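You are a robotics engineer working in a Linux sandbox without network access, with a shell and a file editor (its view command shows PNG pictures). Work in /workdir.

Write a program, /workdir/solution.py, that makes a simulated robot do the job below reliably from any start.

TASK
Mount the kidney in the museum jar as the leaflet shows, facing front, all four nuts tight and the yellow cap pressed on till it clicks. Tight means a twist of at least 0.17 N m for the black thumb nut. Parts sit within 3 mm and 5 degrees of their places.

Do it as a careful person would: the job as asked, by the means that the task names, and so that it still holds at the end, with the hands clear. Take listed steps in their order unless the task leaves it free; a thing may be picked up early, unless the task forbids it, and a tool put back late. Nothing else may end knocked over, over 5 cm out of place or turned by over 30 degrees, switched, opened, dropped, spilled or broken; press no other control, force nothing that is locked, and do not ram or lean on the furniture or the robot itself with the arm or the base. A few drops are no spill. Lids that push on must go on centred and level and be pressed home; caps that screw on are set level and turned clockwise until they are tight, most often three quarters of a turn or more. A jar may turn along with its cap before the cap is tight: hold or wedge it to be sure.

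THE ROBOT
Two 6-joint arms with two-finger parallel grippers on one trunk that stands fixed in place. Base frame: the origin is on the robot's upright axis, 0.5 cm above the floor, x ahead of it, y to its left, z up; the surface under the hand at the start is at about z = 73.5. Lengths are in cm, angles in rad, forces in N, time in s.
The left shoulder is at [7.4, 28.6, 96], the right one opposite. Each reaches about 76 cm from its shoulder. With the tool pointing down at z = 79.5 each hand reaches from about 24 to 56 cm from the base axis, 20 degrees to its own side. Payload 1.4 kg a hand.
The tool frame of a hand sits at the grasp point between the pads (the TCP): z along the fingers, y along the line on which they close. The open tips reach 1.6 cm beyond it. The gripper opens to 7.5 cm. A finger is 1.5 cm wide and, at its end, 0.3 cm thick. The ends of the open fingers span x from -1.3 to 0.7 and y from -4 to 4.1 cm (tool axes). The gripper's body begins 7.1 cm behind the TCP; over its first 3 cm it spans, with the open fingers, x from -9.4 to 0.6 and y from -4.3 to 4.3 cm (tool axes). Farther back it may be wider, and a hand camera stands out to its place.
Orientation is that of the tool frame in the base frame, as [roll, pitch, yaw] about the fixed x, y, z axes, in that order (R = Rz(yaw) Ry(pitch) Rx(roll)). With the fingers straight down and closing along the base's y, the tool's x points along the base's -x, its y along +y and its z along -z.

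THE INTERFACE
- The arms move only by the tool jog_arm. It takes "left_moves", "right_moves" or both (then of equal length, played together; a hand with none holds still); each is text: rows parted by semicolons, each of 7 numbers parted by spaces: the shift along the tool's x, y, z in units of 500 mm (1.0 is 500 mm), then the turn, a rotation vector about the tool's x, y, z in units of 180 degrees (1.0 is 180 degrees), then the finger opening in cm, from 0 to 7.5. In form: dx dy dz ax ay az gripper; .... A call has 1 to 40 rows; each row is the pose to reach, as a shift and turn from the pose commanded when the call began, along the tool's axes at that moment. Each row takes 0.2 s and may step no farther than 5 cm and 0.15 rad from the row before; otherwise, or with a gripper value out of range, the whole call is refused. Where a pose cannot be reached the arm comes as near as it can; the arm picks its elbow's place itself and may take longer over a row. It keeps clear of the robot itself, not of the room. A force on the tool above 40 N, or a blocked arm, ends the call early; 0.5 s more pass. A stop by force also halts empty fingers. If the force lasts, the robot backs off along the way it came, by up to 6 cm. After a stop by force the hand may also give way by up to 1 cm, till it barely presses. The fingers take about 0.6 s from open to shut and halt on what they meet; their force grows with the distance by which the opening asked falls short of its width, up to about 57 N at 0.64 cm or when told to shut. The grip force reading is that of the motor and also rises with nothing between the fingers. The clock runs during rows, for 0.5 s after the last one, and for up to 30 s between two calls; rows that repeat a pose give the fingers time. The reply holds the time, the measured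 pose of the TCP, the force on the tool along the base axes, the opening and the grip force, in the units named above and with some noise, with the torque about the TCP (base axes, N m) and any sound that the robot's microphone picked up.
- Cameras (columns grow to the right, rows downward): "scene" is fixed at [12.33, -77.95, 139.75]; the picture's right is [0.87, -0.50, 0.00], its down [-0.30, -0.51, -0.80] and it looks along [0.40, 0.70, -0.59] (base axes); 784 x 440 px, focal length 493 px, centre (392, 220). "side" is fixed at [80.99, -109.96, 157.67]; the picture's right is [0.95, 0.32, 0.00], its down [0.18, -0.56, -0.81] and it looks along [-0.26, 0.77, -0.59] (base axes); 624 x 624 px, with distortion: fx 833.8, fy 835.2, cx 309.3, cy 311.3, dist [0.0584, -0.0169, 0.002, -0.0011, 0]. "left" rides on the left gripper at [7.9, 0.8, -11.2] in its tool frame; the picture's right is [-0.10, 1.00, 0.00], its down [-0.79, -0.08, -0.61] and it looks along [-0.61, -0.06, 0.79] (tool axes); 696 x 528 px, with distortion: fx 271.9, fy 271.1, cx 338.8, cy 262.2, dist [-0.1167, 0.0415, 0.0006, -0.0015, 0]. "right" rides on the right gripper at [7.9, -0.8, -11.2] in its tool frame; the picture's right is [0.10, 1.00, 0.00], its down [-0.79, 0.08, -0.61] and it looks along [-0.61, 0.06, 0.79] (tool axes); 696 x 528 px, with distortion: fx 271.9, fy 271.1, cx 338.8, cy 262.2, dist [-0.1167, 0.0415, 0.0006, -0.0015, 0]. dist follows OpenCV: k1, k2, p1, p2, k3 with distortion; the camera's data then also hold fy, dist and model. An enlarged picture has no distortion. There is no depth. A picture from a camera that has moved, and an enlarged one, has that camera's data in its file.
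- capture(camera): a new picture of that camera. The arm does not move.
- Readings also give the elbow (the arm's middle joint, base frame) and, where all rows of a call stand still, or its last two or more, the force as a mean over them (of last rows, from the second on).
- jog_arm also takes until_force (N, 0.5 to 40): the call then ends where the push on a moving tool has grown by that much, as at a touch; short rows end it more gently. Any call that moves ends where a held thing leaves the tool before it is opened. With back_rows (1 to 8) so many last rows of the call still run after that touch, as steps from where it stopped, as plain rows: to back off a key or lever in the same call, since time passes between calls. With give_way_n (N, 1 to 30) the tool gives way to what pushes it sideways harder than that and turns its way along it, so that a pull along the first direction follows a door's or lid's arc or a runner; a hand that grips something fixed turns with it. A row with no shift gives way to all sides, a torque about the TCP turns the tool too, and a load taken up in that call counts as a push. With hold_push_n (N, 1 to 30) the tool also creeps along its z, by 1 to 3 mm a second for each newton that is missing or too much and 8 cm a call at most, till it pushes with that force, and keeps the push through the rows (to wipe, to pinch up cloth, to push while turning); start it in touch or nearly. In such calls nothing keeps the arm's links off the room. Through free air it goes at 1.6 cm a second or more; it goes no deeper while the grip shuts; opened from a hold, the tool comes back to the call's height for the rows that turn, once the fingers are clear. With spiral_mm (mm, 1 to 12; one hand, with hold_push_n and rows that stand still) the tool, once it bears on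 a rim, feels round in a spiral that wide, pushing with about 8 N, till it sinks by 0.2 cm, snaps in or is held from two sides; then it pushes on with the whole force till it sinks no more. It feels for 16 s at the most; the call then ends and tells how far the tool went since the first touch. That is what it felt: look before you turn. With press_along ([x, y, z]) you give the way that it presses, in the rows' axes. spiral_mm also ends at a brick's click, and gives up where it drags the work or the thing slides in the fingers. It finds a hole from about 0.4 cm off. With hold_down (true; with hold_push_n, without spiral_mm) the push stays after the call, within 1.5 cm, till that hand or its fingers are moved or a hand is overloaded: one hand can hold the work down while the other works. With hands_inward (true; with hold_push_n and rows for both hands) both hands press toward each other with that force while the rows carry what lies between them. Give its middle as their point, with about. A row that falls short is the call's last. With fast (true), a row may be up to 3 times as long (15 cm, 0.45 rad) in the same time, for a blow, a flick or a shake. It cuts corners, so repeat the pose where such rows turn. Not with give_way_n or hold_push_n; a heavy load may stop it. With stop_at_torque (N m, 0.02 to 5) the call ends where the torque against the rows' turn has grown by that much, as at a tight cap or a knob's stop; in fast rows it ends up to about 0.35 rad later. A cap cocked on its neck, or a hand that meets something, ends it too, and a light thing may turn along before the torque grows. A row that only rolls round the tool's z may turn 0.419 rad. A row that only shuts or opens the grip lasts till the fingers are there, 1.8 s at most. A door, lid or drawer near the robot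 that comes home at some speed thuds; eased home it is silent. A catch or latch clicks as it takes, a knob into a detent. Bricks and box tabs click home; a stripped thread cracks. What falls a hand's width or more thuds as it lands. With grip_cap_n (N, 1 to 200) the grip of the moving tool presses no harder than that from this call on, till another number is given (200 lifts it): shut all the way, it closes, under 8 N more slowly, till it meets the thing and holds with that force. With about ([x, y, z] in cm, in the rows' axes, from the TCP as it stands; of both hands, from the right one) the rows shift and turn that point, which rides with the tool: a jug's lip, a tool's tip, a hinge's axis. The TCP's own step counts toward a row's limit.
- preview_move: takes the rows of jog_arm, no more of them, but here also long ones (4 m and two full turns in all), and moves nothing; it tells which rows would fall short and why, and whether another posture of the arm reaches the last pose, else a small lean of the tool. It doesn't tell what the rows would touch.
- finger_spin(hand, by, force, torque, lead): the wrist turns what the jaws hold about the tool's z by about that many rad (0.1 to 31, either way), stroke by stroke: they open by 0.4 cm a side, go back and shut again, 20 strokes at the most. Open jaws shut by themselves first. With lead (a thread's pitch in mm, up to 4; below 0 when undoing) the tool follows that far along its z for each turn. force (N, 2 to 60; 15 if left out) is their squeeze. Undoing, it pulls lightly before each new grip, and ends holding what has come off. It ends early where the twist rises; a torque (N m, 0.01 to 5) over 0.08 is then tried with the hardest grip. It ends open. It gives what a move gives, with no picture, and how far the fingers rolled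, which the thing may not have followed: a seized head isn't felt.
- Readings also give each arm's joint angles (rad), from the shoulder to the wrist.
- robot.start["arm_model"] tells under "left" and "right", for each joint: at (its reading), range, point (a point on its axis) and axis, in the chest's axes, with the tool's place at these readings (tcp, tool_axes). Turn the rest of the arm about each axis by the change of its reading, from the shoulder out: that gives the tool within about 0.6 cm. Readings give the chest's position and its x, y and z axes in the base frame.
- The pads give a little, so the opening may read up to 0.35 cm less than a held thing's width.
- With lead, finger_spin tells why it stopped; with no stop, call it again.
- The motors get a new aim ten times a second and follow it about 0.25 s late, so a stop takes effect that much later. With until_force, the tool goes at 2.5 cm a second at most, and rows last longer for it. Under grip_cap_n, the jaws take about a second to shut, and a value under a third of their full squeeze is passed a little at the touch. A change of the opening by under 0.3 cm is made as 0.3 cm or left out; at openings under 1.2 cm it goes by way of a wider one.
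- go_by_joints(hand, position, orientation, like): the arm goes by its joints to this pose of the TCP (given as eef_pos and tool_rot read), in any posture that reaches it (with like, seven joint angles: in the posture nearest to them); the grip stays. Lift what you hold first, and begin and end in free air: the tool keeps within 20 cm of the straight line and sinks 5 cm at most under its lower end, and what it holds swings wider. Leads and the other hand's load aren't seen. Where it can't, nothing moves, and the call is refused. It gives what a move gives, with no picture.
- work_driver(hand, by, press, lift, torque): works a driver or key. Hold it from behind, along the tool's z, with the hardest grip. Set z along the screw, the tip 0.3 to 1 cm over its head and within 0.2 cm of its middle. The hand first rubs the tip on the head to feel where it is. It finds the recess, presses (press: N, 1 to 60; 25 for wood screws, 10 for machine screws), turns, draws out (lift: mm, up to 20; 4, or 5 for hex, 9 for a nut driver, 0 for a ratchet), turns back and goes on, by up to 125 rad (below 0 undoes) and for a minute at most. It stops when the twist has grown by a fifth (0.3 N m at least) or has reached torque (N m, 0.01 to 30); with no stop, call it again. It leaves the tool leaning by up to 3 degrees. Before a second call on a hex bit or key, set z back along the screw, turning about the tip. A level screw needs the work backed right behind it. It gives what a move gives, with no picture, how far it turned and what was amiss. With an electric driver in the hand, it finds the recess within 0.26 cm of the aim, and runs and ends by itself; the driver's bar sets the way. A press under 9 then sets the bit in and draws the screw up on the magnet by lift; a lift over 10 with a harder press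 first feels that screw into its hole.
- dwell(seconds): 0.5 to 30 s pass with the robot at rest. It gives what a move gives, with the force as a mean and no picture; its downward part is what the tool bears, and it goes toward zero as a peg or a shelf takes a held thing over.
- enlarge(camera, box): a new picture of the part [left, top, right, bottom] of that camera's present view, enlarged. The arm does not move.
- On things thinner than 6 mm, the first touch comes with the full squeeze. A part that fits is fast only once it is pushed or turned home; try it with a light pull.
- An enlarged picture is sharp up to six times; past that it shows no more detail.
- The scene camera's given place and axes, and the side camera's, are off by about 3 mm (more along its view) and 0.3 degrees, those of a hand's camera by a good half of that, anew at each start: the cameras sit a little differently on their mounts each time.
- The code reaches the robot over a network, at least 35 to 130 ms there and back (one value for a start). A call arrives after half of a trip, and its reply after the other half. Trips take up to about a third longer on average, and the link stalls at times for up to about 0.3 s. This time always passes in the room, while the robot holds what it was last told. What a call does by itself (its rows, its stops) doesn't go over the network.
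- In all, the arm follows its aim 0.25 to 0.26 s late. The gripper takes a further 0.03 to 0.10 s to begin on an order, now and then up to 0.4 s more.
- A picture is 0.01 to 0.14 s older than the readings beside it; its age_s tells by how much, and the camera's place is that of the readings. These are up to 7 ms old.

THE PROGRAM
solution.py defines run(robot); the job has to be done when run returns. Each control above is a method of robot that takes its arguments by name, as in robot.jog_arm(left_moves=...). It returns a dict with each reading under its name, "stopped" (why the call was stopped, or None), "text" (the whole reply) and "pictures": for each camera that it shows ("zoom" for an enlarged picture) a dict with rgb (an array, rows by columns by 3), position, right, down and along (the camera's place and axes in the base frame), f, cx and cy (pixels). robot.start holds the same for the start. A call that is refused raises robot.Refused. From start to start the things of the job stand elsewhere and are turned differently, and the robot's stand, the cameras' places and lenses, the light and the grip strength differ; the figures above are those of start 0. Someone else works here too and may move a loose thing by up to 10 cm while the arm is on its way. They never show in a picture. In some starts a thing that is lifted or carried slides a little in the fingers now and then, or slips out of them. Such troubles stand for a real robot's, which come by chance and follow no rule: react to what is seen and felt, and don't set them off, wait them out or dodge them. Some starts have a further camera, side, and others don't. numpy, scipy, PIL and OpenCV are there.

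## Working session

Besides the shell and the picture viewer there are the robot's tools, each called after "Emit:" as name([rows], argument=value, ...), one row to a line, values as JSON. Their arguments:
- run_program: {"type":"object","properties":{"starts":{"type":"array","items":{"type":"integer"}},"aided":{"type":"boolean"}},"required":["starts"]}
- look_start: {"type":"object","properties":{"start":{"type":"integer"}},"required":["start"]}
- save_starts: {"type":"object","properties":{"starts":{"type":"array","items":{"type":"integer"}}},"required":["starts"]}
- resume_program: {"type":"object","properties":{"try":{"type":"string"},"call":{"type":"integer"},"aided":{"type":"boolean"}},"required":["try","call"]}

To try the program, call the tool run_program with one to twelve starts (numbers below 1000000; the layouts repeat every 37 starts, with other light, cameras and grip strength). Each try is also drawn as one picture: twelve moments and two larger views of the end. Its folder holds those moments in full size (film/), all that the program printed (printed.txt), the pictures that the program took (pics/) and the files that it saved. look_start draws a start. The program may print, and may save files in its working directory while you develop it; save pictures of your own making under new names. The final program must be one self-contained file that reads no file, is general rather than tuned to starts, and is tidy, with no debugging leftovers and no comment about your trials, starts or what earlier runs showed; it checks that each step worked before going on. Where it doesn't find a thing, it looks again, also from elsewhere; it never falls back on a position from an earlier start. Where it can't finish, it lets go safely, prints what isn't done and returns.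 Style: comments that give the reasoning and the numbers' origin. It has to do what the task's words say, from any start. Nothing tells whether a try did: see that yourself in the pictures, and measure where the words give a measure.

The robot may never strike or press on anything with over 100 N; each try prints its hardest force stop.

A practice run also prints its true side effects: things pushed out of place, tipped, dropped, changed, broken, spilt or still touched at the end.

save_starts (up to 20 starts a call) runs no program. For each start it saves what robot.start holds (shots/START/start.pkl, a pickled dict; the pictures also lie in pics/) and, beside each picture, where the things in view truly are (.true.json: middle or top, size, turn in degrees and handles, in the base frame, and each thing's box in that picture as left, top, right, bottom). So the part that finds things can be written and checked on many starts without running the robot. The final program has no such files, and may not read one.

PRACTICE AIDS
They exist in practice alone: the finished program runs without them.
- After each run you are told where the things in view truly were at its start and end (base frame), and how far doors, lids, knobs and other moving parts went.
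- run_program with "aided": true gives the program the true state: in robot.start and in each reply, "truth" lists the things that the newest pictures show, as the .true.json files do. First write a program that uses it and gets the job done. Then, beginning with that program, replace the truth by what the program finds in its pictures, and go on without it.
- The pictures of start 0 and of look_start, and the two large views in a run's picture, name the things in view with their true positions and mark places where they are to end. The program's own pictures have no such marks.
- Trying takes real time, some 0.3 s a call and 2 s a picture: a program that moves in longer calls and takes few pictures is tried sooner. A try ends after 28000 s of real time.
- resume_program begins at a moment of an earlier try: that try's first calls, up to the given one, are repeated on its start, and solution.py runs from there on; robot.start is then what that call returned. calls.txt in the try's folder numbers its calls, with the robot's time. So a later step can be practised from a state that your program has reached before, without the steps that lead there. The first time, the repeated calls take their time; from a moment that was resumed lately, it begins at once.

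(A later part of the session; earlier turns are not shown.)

```bash
cd /workdir && cat L m; ./L 070.141 'CHECKPOINT drop' 'guess' 220 | head -70
```

```text
#!/bin/bash
# usage: L run.start from-pattern [exclude-regex] [width]
d=$(ls -d /workdir/runs/${1/./*_start}); sed -n "/$2/,\$p" $d/log.txt | grep -Ev "CHECKPOINT|${3:-xxxxx}" | sed 's/  */ /g' | cut -c1-${4:-170}
#!/usr/bin/env python3
import sys,glob,cv2,numpy as np
# usage: m run cols width pattern...
run=glob.glob('/workdir/runs/'+sys.argv[1].replace('.','*_start')if'.'in sys.argv[1] else '/workdir/runs/%s_*'%sys.argv[1])[0]
cols,w=int(sys.argv[2]),int(sys.argv[3]); fs=[f for p in sys.argv[4:] for f in sorted(glob.glob(run+'/'+p+'*')) if f.endswith(('jpg','png'))]
h=int(w*524/696); o=[]
for f in fs:
    im=cv2.imread(f)
    if f.endswith(('_l.jpg','_r.jpg')): im=im[::-1,::-1]
    s=min(w/im.shape[1],h/im.shape[0]); im=cv2.resize(im,None,fx=s,fy=s,interpolation=cv2.INTER_AREA)[:h,:w]
    c=np.zeros((h,w,3),np.uint8); c[:im.shape[0],:im.shape[1]]=im; cv2.putText(c,f.split('/')[-1][:-4],(4,16),0,0.5,(0,255,255),1); o.append(c)
while len(o)%cols: o.append(o[0]*0)
cv2.imwrite('/workdir/v/m.jpg',np.vstack([np.hstack(o[i:i+cols]) for i in range(0,len(o),cols)]),[cv2.IMWRITE_JPEG_QUALITY,90])
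[205 410s] TROUBLE test drop
[210 416s] o034 3.6s r:0.81/0.04 s:0.75/-0.01 holder (59.93 11.97 -0.00 | -0.0 -0.0 -78.1) d0.13; kidney (0.01 -2.42 0.78 | 1.5 -0.0 -0.0) d0.01
[216 423s] o035 1.2s l:0.95 r:0.94 s:0.97 gasket (42.69 16.29 1.40 | 0.0 0.0 -107.7) d0.17
[219 426s] o036 1.0s l:0.85 r:0.71 holder (59.75 11.95 -0.00 | -0.0 -0.0 -77.9) d0.28
[223 429s] o037 0.6s l:0.75 r:0.75 s:0.86 jar (51.26 -6.76 -0.00 | 0.0 0.0 -88.8) d0.00
[227 433s] o038 1.0s l:0.75 r:0.88 s:0.84 lid (57.39 -30.57 0.00 | 0.0 -0.0 -33.1) d0.01
[233 437s] merits [1.83 1.64 1.64 1.59 1.58 1.56]
[236 439s] o039 0.4s l:0.77 r:0.73 kidney (56.97 11.34 3.80 | 99.0 -0.1 -78.7) d0.25
[236 441s] o040 1.8s l:0.77 r:0.73 kidney (57.23 10.85 3.80 | 99.0 -0.1 -79.0) d0.50
[236 442s] o041 0.9s l:0.76 r:0.73 kidney (57.48 10.64 3.80 | 99.0 -0.1 -79.1) d0.37
[236 443s] o042 1.0s l:0.77 r:0.73 kidney (57.31 11.13 3.80 | 99.0 -0.1 -78.9) d0.22
[236 443s] lies [27.35 27.26 27.12 27.3 ]
[239 446s] o043 0.7s l:0.75 r:0.73 kidney (56.98 11.35 3.80 | 99.0 -0.1 -78.7) d0.01
[239 449s] raise -0.6266462118262464 left (0.00 0.00 0.00 | 0.0 0.0 0.0) (3.39 0.00 11.16 | 180.0 63.0 180.0) (0.00 0.59 0.19 | 36.0 0.0 0.0)
[244 454s] o044 0.3s l:0.82 r:0.71 kidney (56.96 11.36 3.78 | 99.0 -0.3 -78.6) d0.03
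[248 457s] o045 0.3s l:0.82 r:0.69 kidney (56.95 11.36 3.77 | 99.0 -0.4 -78.6) d0.00
[253 460s] o046 0.3s l:0.78 r:0.67 kidney (56.94 11.36 3.78 | 99.0 -0.4 -78.6) d0.02
[256 463s] < jog_arm stopped in row 1 (left hand): the held thing left the tool; the commanded pose is now the measured one ['stopped in row 1 (left hand): the held thing left the tool; the commanded pose is now the meas
[256 463s] TROUBLE the left arm stopped in row 1 (left hand): the held thing left the tool; the commanded pose is now the measured one
[265 471s] o047 0.9s l:0.96 r:0.94 s:0.97 gasket (42.56 16.02 1.40 | 0.0 0.0 -103.4) d0.34
[268 474s] o048 0.8s l:0.86 r:0.66 holder (59.82 11.95 -0.00 | -0.0 -0.0 -77.8) d0.01
[272 478s] o049 1.5s l:0.76 r:0.77 s:0.87 jar (51.31 -6.76 0.00 | 0.0 0.0 -88.8) d0.01
[276 482s] o050 1.4s l:0.75 r:0.88 s:0.84 lid (57.44 -30.57 0.00 | 0.0 -0.0 -33.1) d0.00
[282 486s] merits [1.92 1.65 1.63 1.62 1.62 1.52]
[285 489s] o051 1.3s l:0.75 r:0.75 kidney (57.97 11.66 3.89 | 99.9 -0.7 -76.4) d0.48
[285 492s] o052 3.0s l:0.50 r:-0.00 kidney (46.98 9.00 2.97 | -120.5 -16.2 -85.7) d0.59
[285 496s] o053 3.2s l:0.02 r:0.66 kidney (59.01 13.76 1.37 | -95.0 -3.2 107.4) d0.33
[285 499s] o054 3.0s l:0.46 r:0.06 kidney (47.49 8.85 2.06 | -115.3 -15.6 -85.3) d0.34
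[285 499s] lies [26.32 9.29 13.82 9.87]
[288 503s] o055 0.7s l:0.75 r:0.75 kidney (57.98 11.65 3.87 | 99.9 -0.7 -76.4) d0.03
[288 505s] raise -0.7541450409736119 left (0.00 0.00 0.00 | 0.0 0.0 0.0) (3.32 0.00 10.96 | 180.0 75.0 180.0) (-0.00 0.58 0.18 | 35.1 8.8 -12.2)
[293 510s] o056 0.6s l:0.78 r:0.72 kidney (57.93 11.61 3.95 | 99.8 -1.0 -76.4) d0.10
[298 515s] o057 1.0s l:0.73 r:0.71 kidney (57.92 11.61 3.96 | 99.8 -1.0 -76.4) d0.02
[302 518s] o058 0.6s l:0.77 r:0.71 kidney (57.92 11.62 3.96 | 99.9 -1.0 -76.4) d0.01
[305 522s] TROUBLE the fingers shut to 0.00 cm on the kidney mount
[313 530s] o059 0.5s l:0.96 r:0.96 s:0.96 gasket (42.61 16.04 1.40 | 0.0 0.0 -103.2) d0.03
[316 532s] o060 0.7s l:0.85 r:0.61 holder (59.90 11.97 -0.00 | -0.0 -0.0 -77.7) d0.05
[320 536s] o061 1.0s l:0.75 r:0.77 s:0.86 jar (51.35 -6.74 0.00 | 0.0 0.0 -88.8) d0.00
[324 540s] o062 0.4s l:0.73 r:0.88 s:0.84 lid (57.48 -30.56 0.00 | 0.0 -0.0 -33.1) d0.00
[330 544s] merits [1.86 1.66 1.64 1.64 1.63 1.59]
[333 550s] o063 2.9s l:0.75 r:0.75 kidney (58.97 11.96 4.26 | 101.0 -0.5 -76.1) d1.81
[333 552s] o064 2.0s l:0.13 r:0.45 kidney (58.86 11.16 5.74 | 107.7 -1.6 -80.2) d0.68
[333 553s] o065 0.5s l:0.75 r:0.76 kidney (48.47 9.39 2.06 | 79.0 0.5 103.9) d1.32
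[333 553s] o066 0.5s l:0.75 r:0.76 kidney (59.16 11.82 4.21 | 101.0 -0.5 -76.2) d0.81
[333 553s] lies [26.72 13.55 26.71 27.06]
[336 557s] o067 0.3s l:0.74 r:0.76 kidney (59.19 11.81 4.18 | 101.0 -0.6 -76.2) d0.04
[336 559s] raise 0.17898238758331725 left (0.00 0.00 0.00 | 0.0 0.0 0.0) (3.32 0.00 10.96 | 180.0 75.0 180.0) (-0.00 0.58 0.18 | 35.1 8.8 -12.2)
[341 564s] o068 0.3s l:0.76 r:0.75 kidney (59.13 11.76 4.23 | 101.0 -0.8 -76.3) d0.09
[346 567s] o069 0.3s l:0.73 r:0.74 kidney (59.13 11.77 4.22 | 101.0 -0.9 -76.2) d0.01
[350 570s] o070 0.3s l:0.77 r:0.73 kidney (59.12 11.78 4.22 | 101.1 -0.8 -76.3) d0.01
[353 573s] TROUBLE the fingers shut to 0.00 cm on the kidney mount
[361 579s] o071 0.4s l:0.96 r:0.96 s:0.96 gasket (42.74 15.97 1.40 | 0.0 0.0 -103.3) d0.00
[364 581s] o072 0.3s l:0.87 r:0.70 holder (60.10 11.88 -0.00 | -0.0 -0.0 -77.5) d0.07
[368 584s] o073 0.5s l:0.77 r:0.76 s:0.86 jar (51.46 -6.83 0.00 | 0.0 0.0 -88.9) d0.02
[372 587s] o074 0.4s l:0.73 r:0.87 s:0.83 lid (57.56 -30.66 0.00 | 0.0 -0.0 -33.2) d0.01
[378 592s] merits [2.05 1.92 1.9 1.9 1.87 1.84]
[381 594s] o075 0.3s l:0.73 r:0.71 kidney (59.95 11.81 4.89 | 108.9 -0.9 -75.5) d0.78
[381 595s] o076 0.5s l:0.73 r:0.71 kidney (60.03 11.76 4.87 | 108.9 -0.9 -75.6) d0.67
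[381 597s] o077 2.2s l:0.14 r:0.65 kidney (59.75 11.49 5.38 | 110.4 -1.9 -76.7) d0.47
[381 599s] o078 1.7s l:0.73 r:0.71 kidney (59.95 11.73 4.89 | 108.9 -1.0 -75.6) d1.14
[381 599s] lies [25.98 25.97 17.64 25.95]
[384 603s] o079 0.6s l:0.74 r:0.71 kidney (59.97 11.81 4.87 | 109.0 -0.9 -75.5) d0.03
[384 604s] TROUBLE the kidney mount has fallen so that the fingers can't get at it
```

```bash
cd /workdir && sed -n 262,376p p/5_bench.py; sed -n 1,102p p/6_hands.py
```

```text
            tries.append((self.belief.evidence, self.belief.save()))
        log('lies', np.array([t[0] for t in tries]))
        self.belief.restore(max(tries, key=lambda t: t[0])[1])

    def tell_lie(self, thing, cameras):
        """A round part may have landed upright, upside down or on its side."""
        poses = [lying(thing, thing.value[:2, 3], turn("z", yaw) @ turn("y", tilt))
                 for yaw, tilt in [(0, 0), (0, np.pi), *grid(np.arange(8) * np.pi / 4, [np.pi / 2])]]
        self.try_poses(thing, self.pictures(cameras, [thing]), poses, np.zeros(6), 0.6)

    def find(self, thing, views):
        """Follow up the likely places in wide views with enlarged ones, till the thing's outline fits.
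        The kit lies round the jar; what someone has moved is within 10 cm of where it was."""
        chance = round_about(self.jar.pose[:2, 3] if self.jar.known else (55, 8), 50)
        if thing.parent is self.table:
            chance += 4 * round_about(thing.pose[:2, 3], 13)
        places = guesses(views, thing.name, self.table, chance)
        cameras, tried = [view.camera for view in views], []
        low = [self.rest, self.cap, *self.nuts] * (not thing.round)      # a flat part may lie over these
        others = [t for t in self.things if t.known and t not in low]

        def taken(place):
            half_width = thing.shape.boxes[0][1, 1]
            return any(box_distance(apply(inv(t.pose), [place]), t.shape.boxes) < 0.8 * half_width for t in others)

        for camera, place, yaw, _ in places:
            if taken(place) or any(norm(place - p) < 2 and abs(yaw - y) < 0.3 for p, y in tried) or len(tried) == 5:
                continue
            tried.append((place, yaw))
            saved = self.belief.save()
            self.lay(thing, place, yaw)
            self.belief.sight(thing, camera, place, 0.8)
            # A hand's camera may at first point 10 degrees off, so what it shows best counts, even if far away.
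            for view in views:
                reach = 4 * self.belief.doubt(thing, view.camera)
                near = [(score, tuple(p)) for c, p, _, score in places
                        if c is view.camera is not camera and norm((p - thing.pose[:3, 3])[:2]) < reach]
                if near:
                    self.belief.sight(thing, view.camera, np.array(max(near)[1]), 0.8)
            fallen = thing.round and thing in self.upset
            if fallen:
                self.tell_lie(thing, cameras)
            fits = self.look(cameras, self.family(thing))[thing]
            by_chance = fallen and sum(fit > SEEN for fit in fits) < 2      # of many lies, one may fit one picture
            if found(fits) and not by_chance and not taken([*thing.pose[:2, 3], place[2]]):
                agreeing = [view for view in views if not self.astray(view.camera, [thing])]
                if len(agreeing) < len(views) and not thing.round:      # a camera that was misled mustn't learn from it
                    self.belief.restore(saved)
                    return self.find(thing, agreeing)
                if thing is self.gasket and abs(thing.value[2, 3] - REST_HEIGHT) < 0.15:
                    self.rest.put(self.table, shift(z=-REST_HEIGHT) @ thing.value, np.zeros(6))
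                return True
            self.belief.restore(saved)
        return False

    def lookouts(self, arms):
        """Bring these arms to one lookout after the other, and yield the cameras to look with."""
        for x, y, z, inward, lean in self.LOOKOUTS:
            for arm in arms:
                T = shift(x, y * arm.outward, z) @ leaning(-inward * DEG * arm.outward, lean * DEG)
                if len(arms) == 2 or self.apart(arm, arm.solve(T)[0], self.other(arm).q) > 3:
                    self.travel(arm, T)
            yield [arm.camera for arm in arms] + [self.scene]

    def survey(self, things):
        """From above, with all cameras, check that things are where they were, and find those that
        aren't; if need be, look again from other places."""
        free = [arm for arm in self.arms if not arm.held]
        unchecked, large = [thing for thing in things if thing.known], [thing for thing in things if not thing.round]
        for cameras in self.lookouts(free):
            self.fits.clear()
            while unchecked:
                thing = unchecked.pop(0)
                thing.may_slide(0.4)
                thing.placed = found(self.look(cameras, self.family(thing))[thing])
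            lost = [thing for thing in things if not thing.known]
            if lost:
                area = [grid((30, 50, 80), (-52, 0, 48), [self.table.pose[2, 3]])]
                area += [thing.pose[:3, 3] + rectangle(18, 18, 0) for thing in lost if thing.parent is self.table]
                self.on_reply(self.robot.dwell(seconds=0.5))
                views = [camera.look(np.vstack(area)) for camera in cameras]
                for thing in lost:
                    self.find(thing, views)
            for arm in free:
                seen = [t for (c, t), fit in self.fits.items()
                        if c is not arm.camera and fit > SEEN and t in large and t.known]
                if self.astray(arm.camera, seen):      # learn that arm's errors anew
                    for frame in arm.shoulder, arm.tool:
                        frame.put(*frame.at_first)
                    for thing in things:
                        thing.placed = False
            if all(thing.known for thing in things):
                return
        raise Trouble("I can't find the " + " or the ".join(t.name for t in things if not t.known))

    def find_sheet(self, sheet, fell_at):
        """Find a sheet that has fallen. It bounces and topples by two of its lengths at most."""
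        places = grid(np.arange(-22, 23), np.arange(-22, 23), np.arange(0.5, 16)) + [*fell_at, self.table.pose[2, 3]]
        spread = np.repeat([0.25, 0.05], 3)
        for cameras in self.lookouts(self.arms):
            saved = self.belief.save()
            sheet.placed = False
            self.on_reply(self.robot.dwell(seconds=0.5))
            views = [camera.look(places[places[:, 2] < places[0, 2] + 6]) for camera in cameras]
            poses = inv(self.table.pose) @ sheet_guesses(views, sheet, places, self.gasket)[:4]
            sheet.put(self.table, poses[0], 4 * spread)
            self.try_poses(sheet, self.pictures(cameras, [sheet]), poses, spread, 0)
            sheet.loosen(spread / 3)
            fits = self.look(cameras, [sheet])[sheet]
            if found(fits) and sum(fit > SEEN for fit in fits) > 1:
                return
            self.belief.restore(saved)
        raise Trouble(f"I can't find the {sheet.name}")


# ---------------------------------------------------------------------------
# Handling: taking a thing, bringing it over its seat, and lowering it.
# ---------------------------------------------------------------------------

@dataclass
class Fitting:
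    """How a part goes onto the jar. Heights count from its seat."""
    things: list           # any of these will do
    grips: np.ndarray      # tool poses on the part
    width: float           # of the part between the fingers
    force: float
    seats: np.ndarray      # the part's poses on the jar, all equally good
    keys: np.ndarray       # points of the part that have to meet their places
    entry: float           # the height at which it can first catch on something
    free: float            # the height at which it is let go
    rest: float = 0.0      # the height at which it then lies
    spots: tuple = ()      # where it can be pushed down if it sticks


ANY_TURN = turn("z", np.arange(0, 360, 12) * DEG)
SHEET_FLIPS = [np.eye(4), turn("z", np.pi)] + [shift(z=SHEET_HEIGHT) @ turn(axis, np.pi) for axis in "xy"]


def round_grips(height, short=0.0, step=4):
    """Grips on an upright round thing from every side, with the pads so far short of its axis."""
    heading, lean = grid(np.arange(-180, 180, 1.5 * step) * DEG, np.arange(20, 61, step) * DEG).T
    return turn("z", heading) @ shift(-short, 0, height) @ leaning(0, lean)


def edging(T, grip, slant, back):
    """The tool on its way to a grip on a sheet at T: so far back along the fingers, and out over the top edge."""
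    return T @ shift(z=back) @ grip @ slant @ shift(z=-back)


def merit_of(grips, ease):
    """Ease is worth having up to 3; beyond that, the more upright and the nearer the middle the better."""
    return np.where(ease > 0.1, ease.clip(None, 3) - np.arccos(-grips[:, 2, 2]) - 0.15 * norm(grips[:, :2, 3]), -np.inf)


class Handler(Bench):
    EASY = 0.7         # the ease that leaves room for the corrections of a fine move
    SPARE = 1.8        # how much wider than a thing the fingers open
    RISE = 3.5         # the height from which they come down on it; the holder's slots are 2.6 deep

    def __init__(self, robot):
        super().__init__(robot)
        self.landings = []     # where the held part came from and where it goes, each as (parent, pose)

    def comfort(self, arm, poses, opening=None, ignoring=(), spare=0.0):
        """For each pose its ease, cut down where the arm has little clearance beyond `spare`."""
        q, ease = arm.solve(poses)
        reached = ease > 0
        if reached.any():
            room = self.room(arm, q[reached], opening, (*ignoring, self.table, self.other(arm)), load=False)
            ease[reached] = np.minimum(ease[reached], 4 * (room - spare))
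        return ease

    def from_above(self, arm, thing, poses, ease):
        """The ease of poses at a thing, cut down where the arm has less than 4 cm of room to come down to them."""
        ease, fair = np.minimum(ease, arm.solve(shift(z=self.RISE) @ poses)[1]), ease > 0
        if fair.any():
            above = arm.solve(shift(z=[[self.RISE], [2 * self.RISE]]) @ poses[fair])[0]
            room = self.room(arm, above, 4.0, [thing, self.table, self.other(arm)], load=False).min(0)
            ease[fair] = np.minimum(ease[fair], 1.6 * np.sqrt(room.clip(0.5, None) - 0.5))
        return ease

    def ease_at_jar(self, arm, fitting, jar, holder):
        """For each grip, its ease in fitting the part with the jar and the holder at these poses.
        One of the two may be an array of poses."""
        heights = np.array([fitting.free, fitting.entry + 1.5])
        tools = shift(z=heights)[:, None, None] @ fitting.seats[:, None] @ fitting.grips
        ease = arm.solve(jar[..., None, None, None, :, :] @ tools)[1].min(-3)
        if fitting.things == [self.plate]:      # the hand's camera hangs low, and the mount still stands beside the jar
            on_mount = (inv(holder @ self.mount.value) @ jar)[..., None, None, :, :] @ tools[0]
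            clear = box_distance(apply(on_mount, CAMERA_BALLS[:, :3]), self.mount.shape.boxes) - CAMERA_BALLS[:, 3]
            ease = np.minimum(ease, clear.min(-1) - 0.3)
        return ease.max(-2)

    def ease_of_taking(self, arm, thing, fitting):
        poses = thing.pose @ fitting.grips
        return self.from_above(arm, thing, poses, self.comfort(arm, poses, fitting.width + self.SPARE, [thing], 0.1))

    def best_grip(self, fitting):
        """The ease, arm, thing and grip that serve best both to take the part and to fit it."""
        options = []
        for arm in self.arms:
            at_jar = self.ease_at_jar(arm, fitting, self.jar.pose, self.holder.pose)
            for thing in fitting.things:
                ease = np.minimum(at_jar, self.ease_of_taking(arm, thing, fitting))
                merit = merit_of(fitting.grips, ease)
                options.append((merit.max(), ease[merit.argmax()], arm, thing, fitting.grips[merit.argmax()]))
        return max(options, key=lambda option: option[0])[1:]

    def pinch(self, arm, thing, width, force, more=0.35):
        """Shut the fingers on a thing. Their pads give, so the opening reads a little under its width."""
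        arm.fingers(0, force)
        if not max(width - 0.45, 0.08) < arm.width < width + more:
            raise Trouble(f"the fingers shut to {arm.width:.2f} cm on the {thing.name}")

    def fetch(self, fitting):
        """Take up a part so that it can be fitted. Returns the arm that holds it."""
        ease, arm, thing, grip = self.best_grip(fitting)
```

```bash
cd /workdir && ./m 070.141 3 560 o046_l o046_r o058_l o058_r o070_l o070_r; ./L 070.146 'CHECKPOINT drop' 'guess' 220 | head -30; sed -n 250,258p runs/070_start141/calls.txt | cut -c1-300
```

```text
[202 359s] TROUBLE test drop
[206 363s] o026 0.8s l:-/0.73 holder (65.93 35.00 -0.00 | 0.0 -0.0 -44.6) d0.03; kidney (-0.39 -2.60 0.67 | 2.1 8.8 2.2) d0.45
[212 373s] o027 0.5s l:0.97 r:0.95 s:0.97 gasket (46.43 38.00 1.40 | 0.0 0.0 -66.4) d0.03
[216 433s] o028 9.4s l:0.91/-0.01 r:0.84/0.11 s:0.87/0.47 holder (65.67 34.85 -0.00 | 0.0 -0.0 -44.4) d0.29; kidney (-0.31 -2.62 0.70 | 1.4 8.6 2.6) d0.09
[220 439s] o029 1.9s l:0.83 r:0.78 s:0.73 jar (56.61 10.64 0.00 | 0.0 0.0 -87.2) d0.14
[224 442s] o030 1.4s l:0.77 r:0.88 s:0.71 lid (63.27 -17.12 -0.00 | 0.0 0.0 -96.3) d0.03
[224 443s] grip left 2.6674255830495097 (3.32 0.00 10.96 | 180.0 75.0 180.0)
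[229 447s] o031 0.2s l:0.94/0.65 holder (65.73 34.90 -0.00 | 0.0 -0.0 -44.7) d0.03; kidney (-0.28 -2.63 0.72 | 1.4 8.7 2.6) d0.03
[240 455s] o032 0.7s l:0.80/0.54 holder (65.74 34.97 -0.00 | 0.0 -0.0 -44.9) d0.07; kidney (-0.28 -2.63 0.72 | 1.4 8.8 2.6) d0.00
[250 461s] shut 0.43
[258 476s] < jog_arm stopped in row 2 (left hand): the held thing left the tool; the commanded pose is now the measured one ['stopped in row 2 (left hand): the held thing left the tool; the commanded pose is now the meas
[258 476s] TROUBLE the left arm stopped in row 2 (left hand): the held thing left the tool; the commanded pose is now the measured one
[269 484s] o033 0.5s l:0.97 r:0.95 s:0.98 gasket (46.49 38.00 1.40 | 0.0 0.0 -66.3) d0.02
[273 488s] o034 1.1s l:0.91 r:0.91 s:0.89 holder (65.19 34.83 -0.00 | 0.0 -0.0 -46.3) d0.57
[277 498s] o035 7.7s l:-0.01 r:-0.02 s:-0.08 jar (56.60 10.62 0.00 | 0.0 0.0 -87.2) d0.00
[281 502s] o036 0.5s l:0.75 r:0.87 s:0.70 lid (63.33 -17.12 0.00 | 0.0 0.0 -96.2) d0.05
[289 515s] o037 2.2s l:0.84 r:0.67 s:0.64 jar (57.58 7.10 0.00 | 0.0 0.0 -102.5) d1.29
[295 520s] merits [2.95 2.65 2.63 2.52 2.47 2.46]
[299 526s] o038 3.9s l:0.84 r:0.51 s:0.69 kidney (67.44 15.60 0.15 | -84.9 0.2 -12.4) d0.18
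[299 531s] o039 4.8s l:0.85 r:0.50 s:0.69 kidney (67.72 15.53 0.17 | -84.9 0.2 -12.4) d0.61
[299 537s] o040 6.3s l:0.67 r:0.05 s:0.28 kidney (67.90 15.55 0.14 | -85.5 -4.0 -13.1) d0.31
[299 540s] o041 3.1s l:0.12 r:0.54 s:0.04 kidney (67.45 15.93 1.62 | -95.9 -34.3 -16.0) d0.41
[299 540s] lies [29.44 29.39 18.56 14.67]
[303 548s] o042 1.4s l:0.84 r:0.49 s:0.68 kidney (67.44 15.60 0.14 | -84.9 0.2 -12.4) d0.02
[303 548s] TROUBLE the kidney mount has fallen so that the fingers can't get at it
[310 554s] o043 0.5s l:0.97 r:0.95 s:0.97 gasket (46.62 37.97 1.40 | 0.0 0.0 -66.3) d0.03
[314 557s] o044 0.5s l:0.90 r:0.88 s:0.88 holder (65.32 34.82 -0.00 | 0.0 -0.0 -46.3) d0.02
[318 561s] o045 0.8s l:0.84 r:0.67 s:0.63 jar (57.70 7.08 0.00 | 0.0 0.0 -102.5) d0.01
[322 564s] o046 0.3s l:0.76 r:0.87 s:0.76 lid (63.45 -17.15 0.00 | 0.0 0.0 -96.2) d0.00
[328 570s] merits [2.95 2.69 2.67 2.45 2.28 2.24]
250 272.1 s jog_arm
251 273.2 s dwell
252 273.2 s enlarge
253 273.3 s enlarge
254 274.8 s jog_arm
255 275.8 s jog_arm
256 277.2 s jog_arm
257 279.2 s dwell
258 281.0 s jog_arm
```

View /workdir/v/m.jpg

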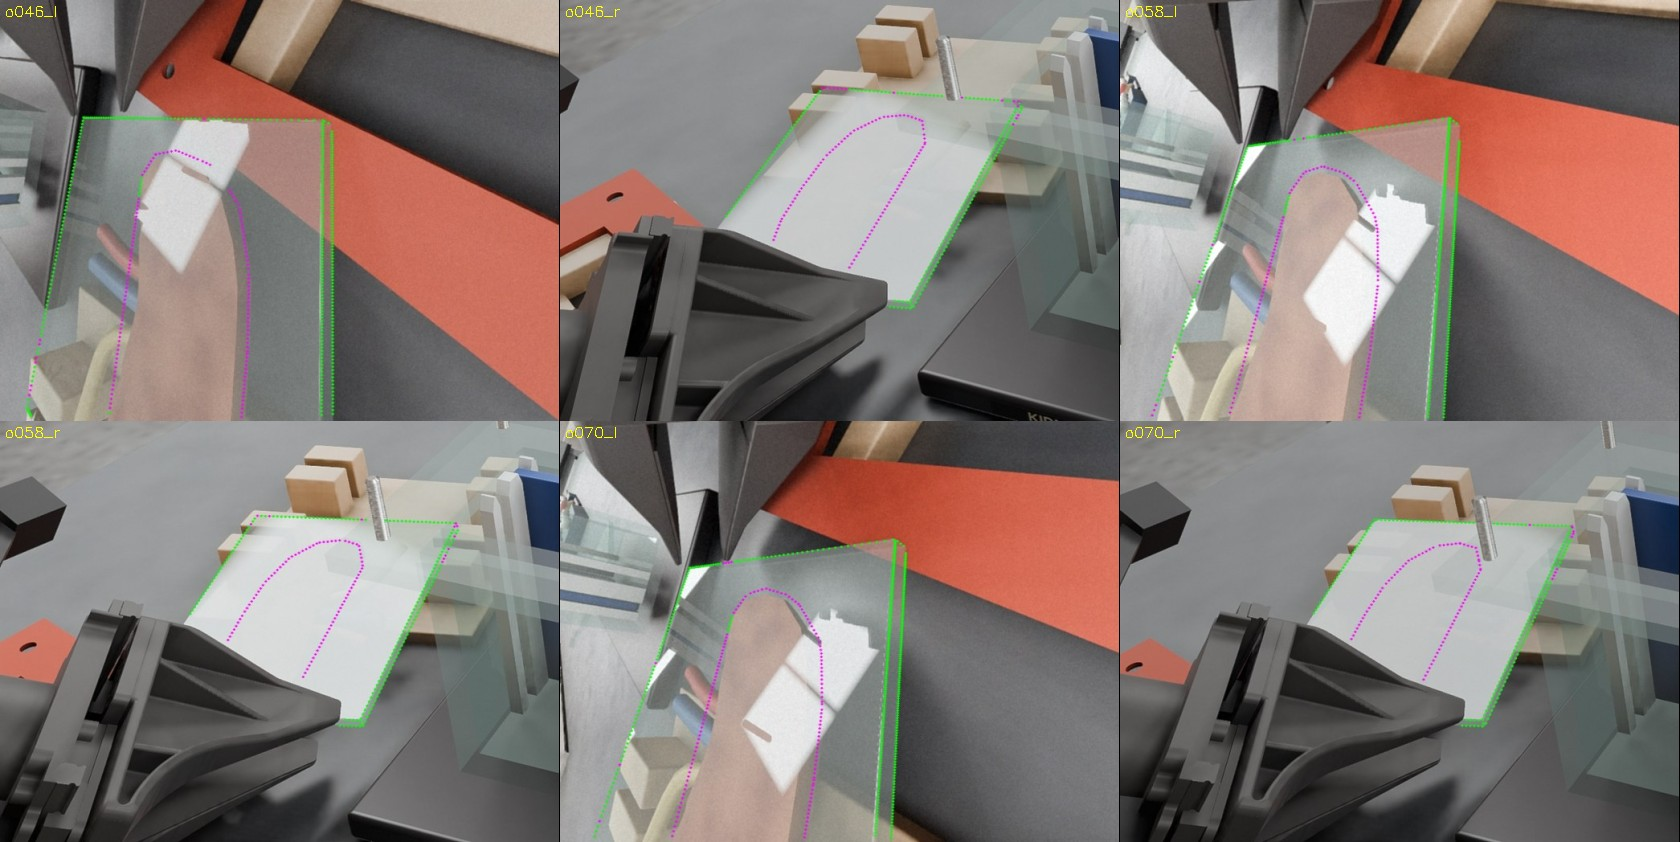

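```bash
cd /workdir && for d in runs/0[3-6]*_start*; do n=$(wc -l < $d/calls.txt); if [ $n -gt 150 ]; then k=$(grep -c "left the tool" $d/printed.txt); s=""; if [ -f $d/log.txt ]; then s=$(awk '/===== STEP/{st=$5} /TROUBLE.*left the tool/{printf "%s ", st}' $d/log.txt | tr ' ' '\n' | uniq -c | awk '{printf "%s(x%s) ", $2, $1}'); fi; if [ $k -gt 0 ]; then echo "$d calls=$n slips=$k steps: $s $(tail -1 $d/printed.txt | cut -c1-60)"; fi; fi; done; echo; for d in runs/0[3-6]*_start*; do n=$(wc -l < $d/calls.txt); if [ $n -gt 1200 ]; then echo $d; fi; done | wc -l
```

```text
runs/030_start14 calls=1983 slips=2 steps: 2(x1) 3(x1)  Not done: nut 3 on and tight; nut 4 on and tight; the cap pr
runs/039_start34 calls=1137 slips=1 steps: 8(x1)  Not done: nut 4 on and tight; the cap pressed on; clearing t
runs/043_start72 calls=992 slips=1 steps: 10(x1)  Not done: nut 3 on and tight; nut 4 on and tight; the cap pr
runs/043_start73 calls=1249 slips=1 steps: 6(x1)  The kidney is mounted and the jar is closed.
runs/045_start49 calls=455 slips=1 steps: 2(x1)  Not done: the blue plate in the rear groove; the kidney moun
runs/045_start60 calls=1245 slips=1 steps: 6(x1)  The kidney is mounted and the jar is closed.
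runs/046_start49 calls=187 slips=1 steps: 2(x1)  Mishap: the left arm stopped in row 2 (left hand): the held 
runs/047_start86 calls=1222 slips=1 steps: 7(x1)  The kidney is mounted and the jar is closed.
runs/047_start89 calls=350 slips=1 steps: 3(x1)  Not done: the kidney mount in the front groove; putting the 
runs/047_start93 calls=1538 slips=1 steps: 12(x1)  Not done: the cap pressed on; clearing the hands
runs/049_start13 calls=167 slips=1 steps: 2(x1)  dropped kidney mount 0.75 call 167
runs/058_start102 calls=1199 slips=1 steps: 2(x1)  The kidney is mounted and the jar is closed.
runs/058_start104 calls=1157 slips=1 steps: 2(x1)  The kidney is mounted and the jar is closed.
runs/058_start96 calls=312 slips=1 steps: 3(x1)  Not done: the kidney mount in the front groove; putting the 
runs/060_start108 calls=885 slips=1 steps: 5(x1)  Not done: the gasket on the jar; the lid on the gasket; nut 
runs/060_start109 calls=853 slips=2 steps: 3(x1) 5(x1)  Not done: the gasket on the jar; the lid on the gasket; nut 
runs/061_start2 calls=754 slips=1 steps: 5(x1)  FAILED 6
runs/062_start120 calls=1287 slips=1 steps: 3(x1)  The kidney is mounted and the jar is closed.
runs/064_start139 calls=1228 slips=1 steps: 2(x1)  The kidney is mounted and the jar is closed.
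runs/064_start140 calls=201 slips=1 steps: 2(x1)  Not done: the blue plate in the rear groove; the kidney moun
runs/065_start141 calls=1176 slips=2 steps:  The kidney is mounted and the jar is closed.
runs/065_start147 calls=278 slips=1 steps:  Not done: the kidney mount in the front groove; putting the 

38
```

```bash
cd /workdir && cat p/4_arms.py; grep -n "def hand_shape" -A48 p/2_shapes.py; grep -n "def mount_shape" -B12 -A22 p/2_shapes.py; grep -n "^PAD\|^SHEET\|def leaning" -A3 p/*.py | head -50
```

```text
# ---------------------------------------------------------------------------
# Cameras and arms.
# ---------------------------------------------------------------------------

class Camera(Frame):
    def __init__(self, robot, belief, name, parent, parent_as_read, spread):
        self.robot, self.name, self.lens = robot, name, robot.start["pictures"][name]
        T = shift(*self.lens["position"])
        T[:3, :3] = Rotation.from_matrix(np.array([self.lens[k] for k in ("right", "down", "along")]).T).as_matrix()
        super().__init__(belief, inv(parent_as_read) @ T, parent, spread)
        self.size = np.array(self.lens["rgb"].shape[1::-1])

    def pixels(self, seen):
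        """Where points given in the camera's axes fall in its plain, distorted picture."""
        flat = (seen[..., :2] / np.maximum(seen[..., 2:], 0.1)).clip(-3, 3)
        k1, k2 = self.lens.get("dist", (0, 0))[:2]
        r2 = (flat ** 2).sum(-1, keepdims=True)
        return flat * (1 + k1 * r2 + k2 * r2 ** 2) * self.lens["f"] + [self.lens["cx"], self.lens["cy"]]

    def sees(self, points):
        pixels = self.pixels(apply(inv(self.pose), points))
        return (pixels > 3).all(1) & (pixels < self.size - 3).all(1) & ~self.belief.hidden(self.pose[:3, 3], points)

    def look(self, points=None, margin=1.0):
        """A picture, enlarged as far as it still holds these points with a margin in cm."""
        box = np.r_[0, 0, self.size]
        if points is not None:
            seen = apply(inv(self.pose), points)
            pixels = self.pixels(np.vstack([seen + [m, m, 0] for m in both(margin)])).clip(0, self.size)
            low, high = pixels.min(0), pixels.max(0)
            size = self.size * np.clip(((high - low) / self.size).max(), 1 / 6, 1)
            corner = np.clip((low + high - size) / 2, 0, self.size - size)
            box = np.r_[corner, corner + size]
        reply = self.robot.enlarge(camera=self.name, box=box.round().astype(int).tolist())
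        return View(reply["pictures"]["zoom"], self)


def row_length(A, B):
    """The size of a step from A to B in cm, such that a row's 0.15 rad count as much as its 5 cm."""
    D = inv(A) @ B
    return np.maximum(norm(D[..., :3, 3]), 5 / 0.15 * Rotation.from_matrix(D[..., :3, :3]).magnitude())


class Arm:
    """One arm. Motion is planned in joint readings and sent as rows of tool poses."""

    FRICTION = np.array([2.8, 5.7, 2.2, 3.8, 3.7, 3.3]) * 1e-3      # how far a joint stops short, measured (rad)
    STIFFNESS = np.array([80, 80, 80, 10, 10, 10]) * 100.0          # measured, N cm per rad
    TREMOR = 0.06                                                   # how far a move ends off by chance, measured (cm)
    MOST_TRIM = np.array([0.01, 0.05, 0.05, 0.08, 0.08, 0.05])      # what 5 N of load take, or 1 N sideways (rad)

    def __init__(self, robot, belief, side, on_reply):
        self.robot, self.side, self.on_reply = robot, side, on_reply
        self.outward = 1 if side == "left" else -1
        self.shoulder = Frame(belief, SHOULDERS[side], None, [0.9, 0.5, 0.6, 0.015, 0.02, 0.015])
        self.tool = Tool(belief, self.shoulder)
        self.take(robot.start)
        self.camera = Camera(robot, belief, side, self.tool, SHOULDERS[side] @ forward(self.q),
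                             [0.17, 0.17, 0.25, 0.004, 0.004, 0.004])
        self.opening = 7.5
        self.told = self.q              # the posture last commanded
        self.adrift = False             # whether that is only known roughly
        self.trim = np.zeros(6)         # what has to be added to a command to make up for a load
        self.held = None

    def take(self, reply):
        """Take in new readings. The TCP reads finer than the joints do, so it refines them."""
        r, mirror = reply[self.side + "_joint angles"], -self.outward
        q = np.array([mirror * r[0], r[1], r[3] - np.pi / 2, r[4], mirror * (np.pi / 2 - r[5]), mirror * r[6]])
        J = jacobian(q)[:3]
        miss = reply[self.side + "_eef_pos"] - (SHOULDERS[self.side] @ forward(q))[:3, 3]
        self.tool.read(q + J.T @ np.linalg.solve(J @ J.T + np.eye(3) * (0.008 / 0.0006) ** 2, miss))
        self.shoulder.shape = arm_shape(self.q)
        self.force, self.torque = (np.array(reply[self.side + key]) for key in ("_force", "_ft_torque"))
        self.width = max(float(reply[self.side + "_width"]), 0)
        self.tool.shape = hand_shape(round(self.width, 1))

    def find_fingers(self):
        """Learn how the camera sits on the hand from where it shows the fingertips."""
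        hand, self.tool.shape, self.tool.placed = self.tool.shape, finger_outline(self.width), False
        view = self.camera.look(apply(self.pose, self.tool.shape.edges[:, :3]))
        self.tool.belief.observe([view], [self.tool])
        self.tool.shape, self.tool.placed = hand, True

    @property
    def q(self):
        return self.tool.readings

    @property
    def pose(self):
        return self.tool.pose

    def pose_at(self, q):
        return self.shoulder.pose @ forward(q + self.tool.error(q))

    def solve(self, T):
        """The readings at which the true tool is at T, and the ease of that posture:
        the cm of reach or the tenths of a rad to a joint's limit, whichever is less."""
        true, reach = inverse(inv(self.shoulder.pose) @ T)
        q = true - self.tool.error(true)
        q = true - self.tool.error(q)
        reach = np.minimum(reach, inverse(forward(q))[1])
        limits = np.minimum(np.minimum(q, true) - LOWEST, HIGHEST - np.maximum(q, true)).min(-1)
        return q, np.minimum(10 * limits, reach)

    def balls(self, q, opening=None, load=True):
        """The arm at these postures as balls: their middles and their radii."""
        frames = [self.shoulder.pose @ F for F in links(q + self.tool.error(q))]
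        hand = hand_balls(round(self.width if opening is None else opening, 1))
        if self.held and load:
            hand = np.vstack([hand, np.pad(apply(self.held.value, self.held.shape.points), ((0, 0), (0, 1)))])
        parts = [(frames[6], hand), (frames[3], WRIST_BALLS), (frames[2], FOREARM_BALLS)]
        return np.concatenate([apply(F, b[:, :3]) for F, b in parts], -2), np.concatenate([b[:, 3] for _, b in parts])

    def play(self, postures, openings=None, **options):
        """Send postures as rows, in as many calls as it takes."""
        postures = np.array(postures)
        openings = np.full(len(postures), self.opening) if openings is None else openings
        done = 0
        while done < len(postures):
            steps = np.array([gap(forward(self.told), T) for T in forward(postures[done:done + 40])])
            # A rotation vector wraps round at half a turn.
            steps = steps[np.maximum.accumulate(norm(steps[:, 3:])) < 2.8]
            rows = np.c_[steps[:, :3] / 50, steps[:, 3:] / np.pi, openings[done:done + len(steps)]]
            options[self.side + "_moves"] = "; ".join(" ".join(f"{v:.6f}" for v in row) for row in rows)
            reply = self.robot.jog_arm(**options)
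            done += len(steps)
            self.told, self.opening = postures[done - 1], openings[done - 1]
            self.on_reply(reply)
            why = reply["stopped"] or "out of reach" in reply["text"] and "fell short"
            if why:
                self.told, self.adrift = self.q + self.trim, True
                raise (Slipped if "left the tool" in why else Trouble)(f"the {self.side} arm {why}")

    def tie(self):
        """Rows are relative to the last command. In free air, give that anew as an absolute pose."""
        T = SHOULDERS[self.side] @ forward(self.told)
        with suppress(self.robot.Refused):
            self.on_reply(self.robot.go_by_joints(hand=self.side, position=T[:3, 3].tolist(),
                                                  orientation=Rotation.from_matrix(T[:3, :3]).as_euler("xyz").tolist()))
            self.adrift = False

    def follow(self, corners, pace=4.0):
        """Go through postures, at most `pace` cm a row, starting and ending gently."""
        corners = np.vstack([self.told, np.atleast_2d(corners) + self.trim])
        fine = np.vstack([np.linspace(a, b, 12) for a, b in zip(corners, corners[1:])])
        T = forward(fine)
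        along = np.r_[0, np.cumsum(np.maximum(row_length(T[:-1], T[1:]), 25 * np.abs(np.diff(fine, axis=0)).max(1)))]
        n = int(along[-1] / pace + 2.5)
        strides = np.minimum(np.minimum(np.arange(n), np.arange(n)[::-1]) * 0.4 + 0.4, 1)
        at = np.cumsum(strides) / strides.sum() * along[-1]
        self.play(np.array([np.interp(at, along, joint) for joint in fine.T]).T, fast=pace > 4.8)

    def line(self, T, start=None):
        """Poses about 1 cm apart on the straight way to T."""
        start = self.pose if start is None else start
        step = gap(start, T)
        n = int(max(norm(step[:3]), 20 * norm(step[3:]))) + 1
        return np.array([nudge(start, step * (i + 1) / n) for i in range(n)])

    def glide(self, T, pace=1.5):
        """Straight to T."""
        q, ease = self.solve(self.line(T))
        if ease.min() < 0.02:
            raise Trouble(f"the {self.side} arm can't reach there")
        onward = np.tanh((q - np.vstack([self.q, q[:-1]])) / 0.001)
        self.follow(q + self.FRICTION * onward, pace)

    def back_off(self, T):
        """Slowly toward T, as far as the joints allow."""
        self.follow(np.vstack([self.q, self.solve(self.line(T))[0]]).clip(LOWEST, HIGHEST), 1.0)

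    def kick(self, T, force=(0, 0, 0)):
        """A fine step to T, with the pads bearing on what they touch with a force (N). Friction holds
        each joint back, so it is told to go a little too far, then eased. Returns what they fell short by."""
        q, ease = self.solve(T)
        if ease < 0.02:
            raise Trouble(f"the {self.side} arm can't reach there")
        aim, way = q + self.wind_up(q, force), np.tanh(((q - self.q) / 0.0011) ** 3)
        if row_length(forward(self.told), forward(aim + self.trim)) > 4:
            self.follow(aim)
        self.play([aim + self.trim + extra * self.FRICTION * way for extra in (1.6, 0.5)])
        return q - self.q

    def wind_up(self, q, force):
        """The joints act as springs: how far each has to be told beyond its place for a force at the pads."""
        return jacobian(q, PAD)[:3].T @ force / self.STIFFNESS

    def settle(self, T, points=(PAD,), within=0.06, tries=8):
        """In free air, bring points of the tool close to where they are at T. Their height matters less."""
        step = gap(self.pose, T)
        if norm(step[:3]) > 0.7 or norm(step[3:]) > 0.04:
            self.glide(T)
        for _ in range(tries):
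            miss = (apply(T, points) - apply(self.pose, points)) * [1, 1, 0.5]
            if norm(miss).max() < within and norm(gap(self.pose, T)[3:]) < within / 5:
                break
            # What a joint falls short by, beyond friction and tremor, tells how far the load pulls it.
            lag = self.kick(T)
            chance = self.FRICTION + self.TREMOR * norm(inv(jacobian(self.q))[:, :3])
            self.trim = (self.trim + 0.8 * lag - 0.6 * lag.clip(-chance, chance)).clip(-self.MOST_TRIM, self.MOST_TRIM)

    def fingers(self, opening, force=None):
        """Set the opening; with a force, shut on something no harder than that."""
        self.play([self.told] * 2, [opening] * 2, **({"grip_cap_n": force} if force else {}))


210:def hand_shape(opening):
211-    """What of a hand hides things, with 1 mm to spare."""
212-    s = Shape()
213-    for side in -1, 1:
214-        for part in FINGER[:3], FINGER[2:5], FINGER[4:]:
215-            s.convex(np.vstack([grid((a - 0.1, b + 0.1), side * (opening / 2 + np.array([-0.1, t + 0.1])), [z + 0.1])
216-                                for z, a, b, t in part]))
217-    s.convex(grid((-9.4, 0.8), both(4.6), (-6.3, -10.1)))
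218-    s.convex(grid((-8, -1.2), both(3.3), (-10, -24)))
219-    s.convex(grid((-1.2, 7), both(1.2), (-11.8, -13)))
220-    s.convex(grid((6.9, 10.1), both(2), (-10.7, -13.9)))
221-    return s
222-
223-
224-@lru_cache
225-def hand_balls(opening):
226-    """A hand as balls (x, y, z, radius): points on the fingers, then body, motor and camera."""
227-    balls = []
228-    for z in 1.6, 1.0, 0.4, -0.3, -1, -1.8, -2.6, -3.5, -4.4, -5.1, -5.7, -7.3, -9:
229-        a, b, thickness = (np.interp(-z, -FINGER[:, 0], FINGER[:, i]) for i in (1, 2, 3))
230-        y = opening / 2 + np.array([0, thickness])
231-        balls.append(grid(np.linspace(a, b, min(int(b - a) + 2, 6)), np.r_[y, -y], [z], [0]))
232-    return np.vstack(balls + [grid((-7.8, -4.4, -1), (-2.7, 0, 2.7), [-8.6], [1.8]),
233-                              grid((-8.8, -6, -2.8, 0), both(3.7), [-7.7], [0.8]),
234-                              grid([-4.4], [0], (-11.5, -15), [3.4]), CAMERA_BALLS])
235-
236-
237-# The camera and its bracket on the tool, the wrist on the fourth joint and the forearm on the third, as balls.
238-CAMERA_BALLS = np.array([(1.5, 0, -12, 1), (3, 0, -12, 1), (5, 0, -12, 1), (8.3, 0, -12, 2)])
239-WRIST_BALLS = np.array([(0, 0, 0, 4.2), (3.7, 0, 1.5, 4), (7.4, 0, 0, 3.5), (7.4, 0, 3, 4), (7.4, 0, 6.5, 4)])
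240-FOREARM_BALLS = np.array([(0, 0, 0, 5.5)] + [(x, 0, 6, 4) for x in (4, 8, 12, 16, 20)])
241-
242-# Where the robot won't let these balls go, as mapped with preview_move: its stand and its mast, and the upper arm.
243-BODY = np.array([[(-20, 18), (-45, 45), (0, 92)], [(-5, 5), (-5, 5), (0, 160)]], float)
244-UPPER_ARM = np.array([[(-4, 4), (-4, 4), (-4, 30)]], float)
245-
246-
247-def arm_shape(q):
248-    """What of an arm hides things, seen from its shoulder: upper arm, forearm and wrist."""
249-    s, frames = Shape(), links(q)
250-    s.convex(apply(frames[1], grid(both(4.5), both(4.5), (-4, 31))))
251-    s.convex(apply(frames[2], grid((-2, 27), both(4), (0, 10))))
252-    s.convex(apply(frames[3], grid((-3.5, 11), both(4), (-3.5, 10))))
253-    return s
254-
255-
112-    for x in (-6.38, -3.62), (3.62, 6.38):
113-        for y in (-4.0, -2.73), (-2.06, -0.83), (2.0, 3.28), (3.94, 5.18):
114-            s.convex(s.box(x, y, (0.78, 3.38)), "steel", 0.5, 1.0, above=0.78)
115-    return s
116-
117-
118-def plate_shape():
119-    s = Shape()
120-    s.convex(s.box(both(5.1), both(0.22), (0, SHEET_HEIGHT)), "blue", crease=0.3)
121-    return s
122-
123-
124:def mount_shape():
125-    s = Shape()
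126-    s.convex(s.box(both(5.1), both(0.23), (0, SHEET_HEIGHT)), "glass", crease=0.6, solid=False)
127-    for x, depth, z in [((-2.9, 1.2), 0.95, (3.2, 8.2)), ((-2.6, 1.2), 1.35, (2.4, 9)), ((-2.2, 0.8), 2.05, (1.5, 9.7)),
128-                        ((-1.6, 0.8), 1.4, (1, 10.15)), ((1, 3.05), 1.05, (1, 5)), ((1, 3.6), 1.2, (5, 7.3))]:
129-        s.box(x, (-depth, -0.23), z)        # the kidney, then its ureter and its vessels
130-    # The kidney is a low dome on this outline (x, z). It is known less well than the glass.
131-    outline = np.array([(-3, 5.6), (-2.92, 7.4), (-2.5, 9), (-1.5, 10), (-0.45, 10.22), (0.5, 10), (1.05, 9.2),
132-                        (1, 2), (0.55, 1.25), (-0.4, 0.98), (-1.5, 1.2), (-2.45, 2.2), (-2.92, 3.8)])
133-    middle = np.array([-1, 5.6])
134-    s.convex(np.vstack([np.insert(middle + (outline - middle) * scale, 1, y, axis=1) for y, scale in
135-                        ((-0.23, 1), (-0.9, (0.97, 0.98)), (-1.6, (0.7, 0.9)), (-2.05, (0.25, 0.7)))]), "red", 0.3)
136-    return s
137-
138-
139-def gasket_shape():
140-    s = Shape()
141-    z = (0, GASKET_THICKNESS)
142-    s.convex(s.box(both(8.2), both(5.3), z), "red", crease=0.3, solid=False)
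143-    s.opening(rectangle(5.19, 2.8, GASKET_THICKNESS), "red", crease=0.3)
144-    for side in -1, 1:
145-        s.convex(grid(both(8.2), (2.8 * side, 5.3 * side), z))
146-        s.convex(grid((5.19 * side, 8.2 * side), both(5.3), z))
p/1_base.py:110:PAD = (-0.05, 0.0, 1.0)    # the middle of a fingertip's gripping face, in tool axes
p/1_base.py:111:PAD_HEIGHT = 0.78          # how far the tip's lowest corner lies under it, at 25 to 55 degrees of lean
p/1_base.py-112-
p/1_base.py-113-
p/1_base.py-114-def links(q):
--
p/1_base.py:163:def leaning(heading, lean):
p/1_base.py-164-    """A tool with its pads at the origin, closing level, leant from straight down toward a heading."""
p/1_base.py-165-    return turn("z", heading) @ turn("y", np.pi - lean) @ inv(shift(*PAD))
p/1_base.py-166-
--
p/2_shapes.py:18:SHEET_HEIGHT = 11.2
p/2_shapes.py-19-GASKET_THICKNESS, LID_THICKNESS = 0.4, 0.8
p/2_shapes.py-20-LID_TOP = FLANGE_TOP + GASKET_THICKNESS + LID_THICKNESS
p/2_shapes.py-21-NECK_TOP = 2.8
--
p/3_vision.py:486:SHEET_CORNERS = grid(both(5.1), [0], (0, SHEET_HEIGHT))[[0, 1, 3, 2]]
p/3_vision.py:487:SHEET_RIM = np.linspace(SHEET_CORNERS, np.roll(SHEET_CORNERS, 1, 0), 9, axis=1)[:, 1:-1].reshape(-1, 3)
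p/3_vision.py-488-
p/3_vision.py-489-# For each sheet: points that show its colour, and points just beside those.
p/3_vision.py-490-MARKS = {"blue plate": (grid(np.linspace(-4.5, 4.5, 5), [0], np.linspace(0.6, 10.6, 5)),
--
p/6_hands.py:21:SHEET_FLIPS = [np.eye(4), turn("z", np.pi)] + [shift(z=SHEET_HEIGHT) @ turn(axis, np.pi) for axis in "xy"]
p/6_hands.py-22-
p/6_hands.py-23-
p/6_hands.py-24-def round_grips(height, short=0.0, step=4):
```

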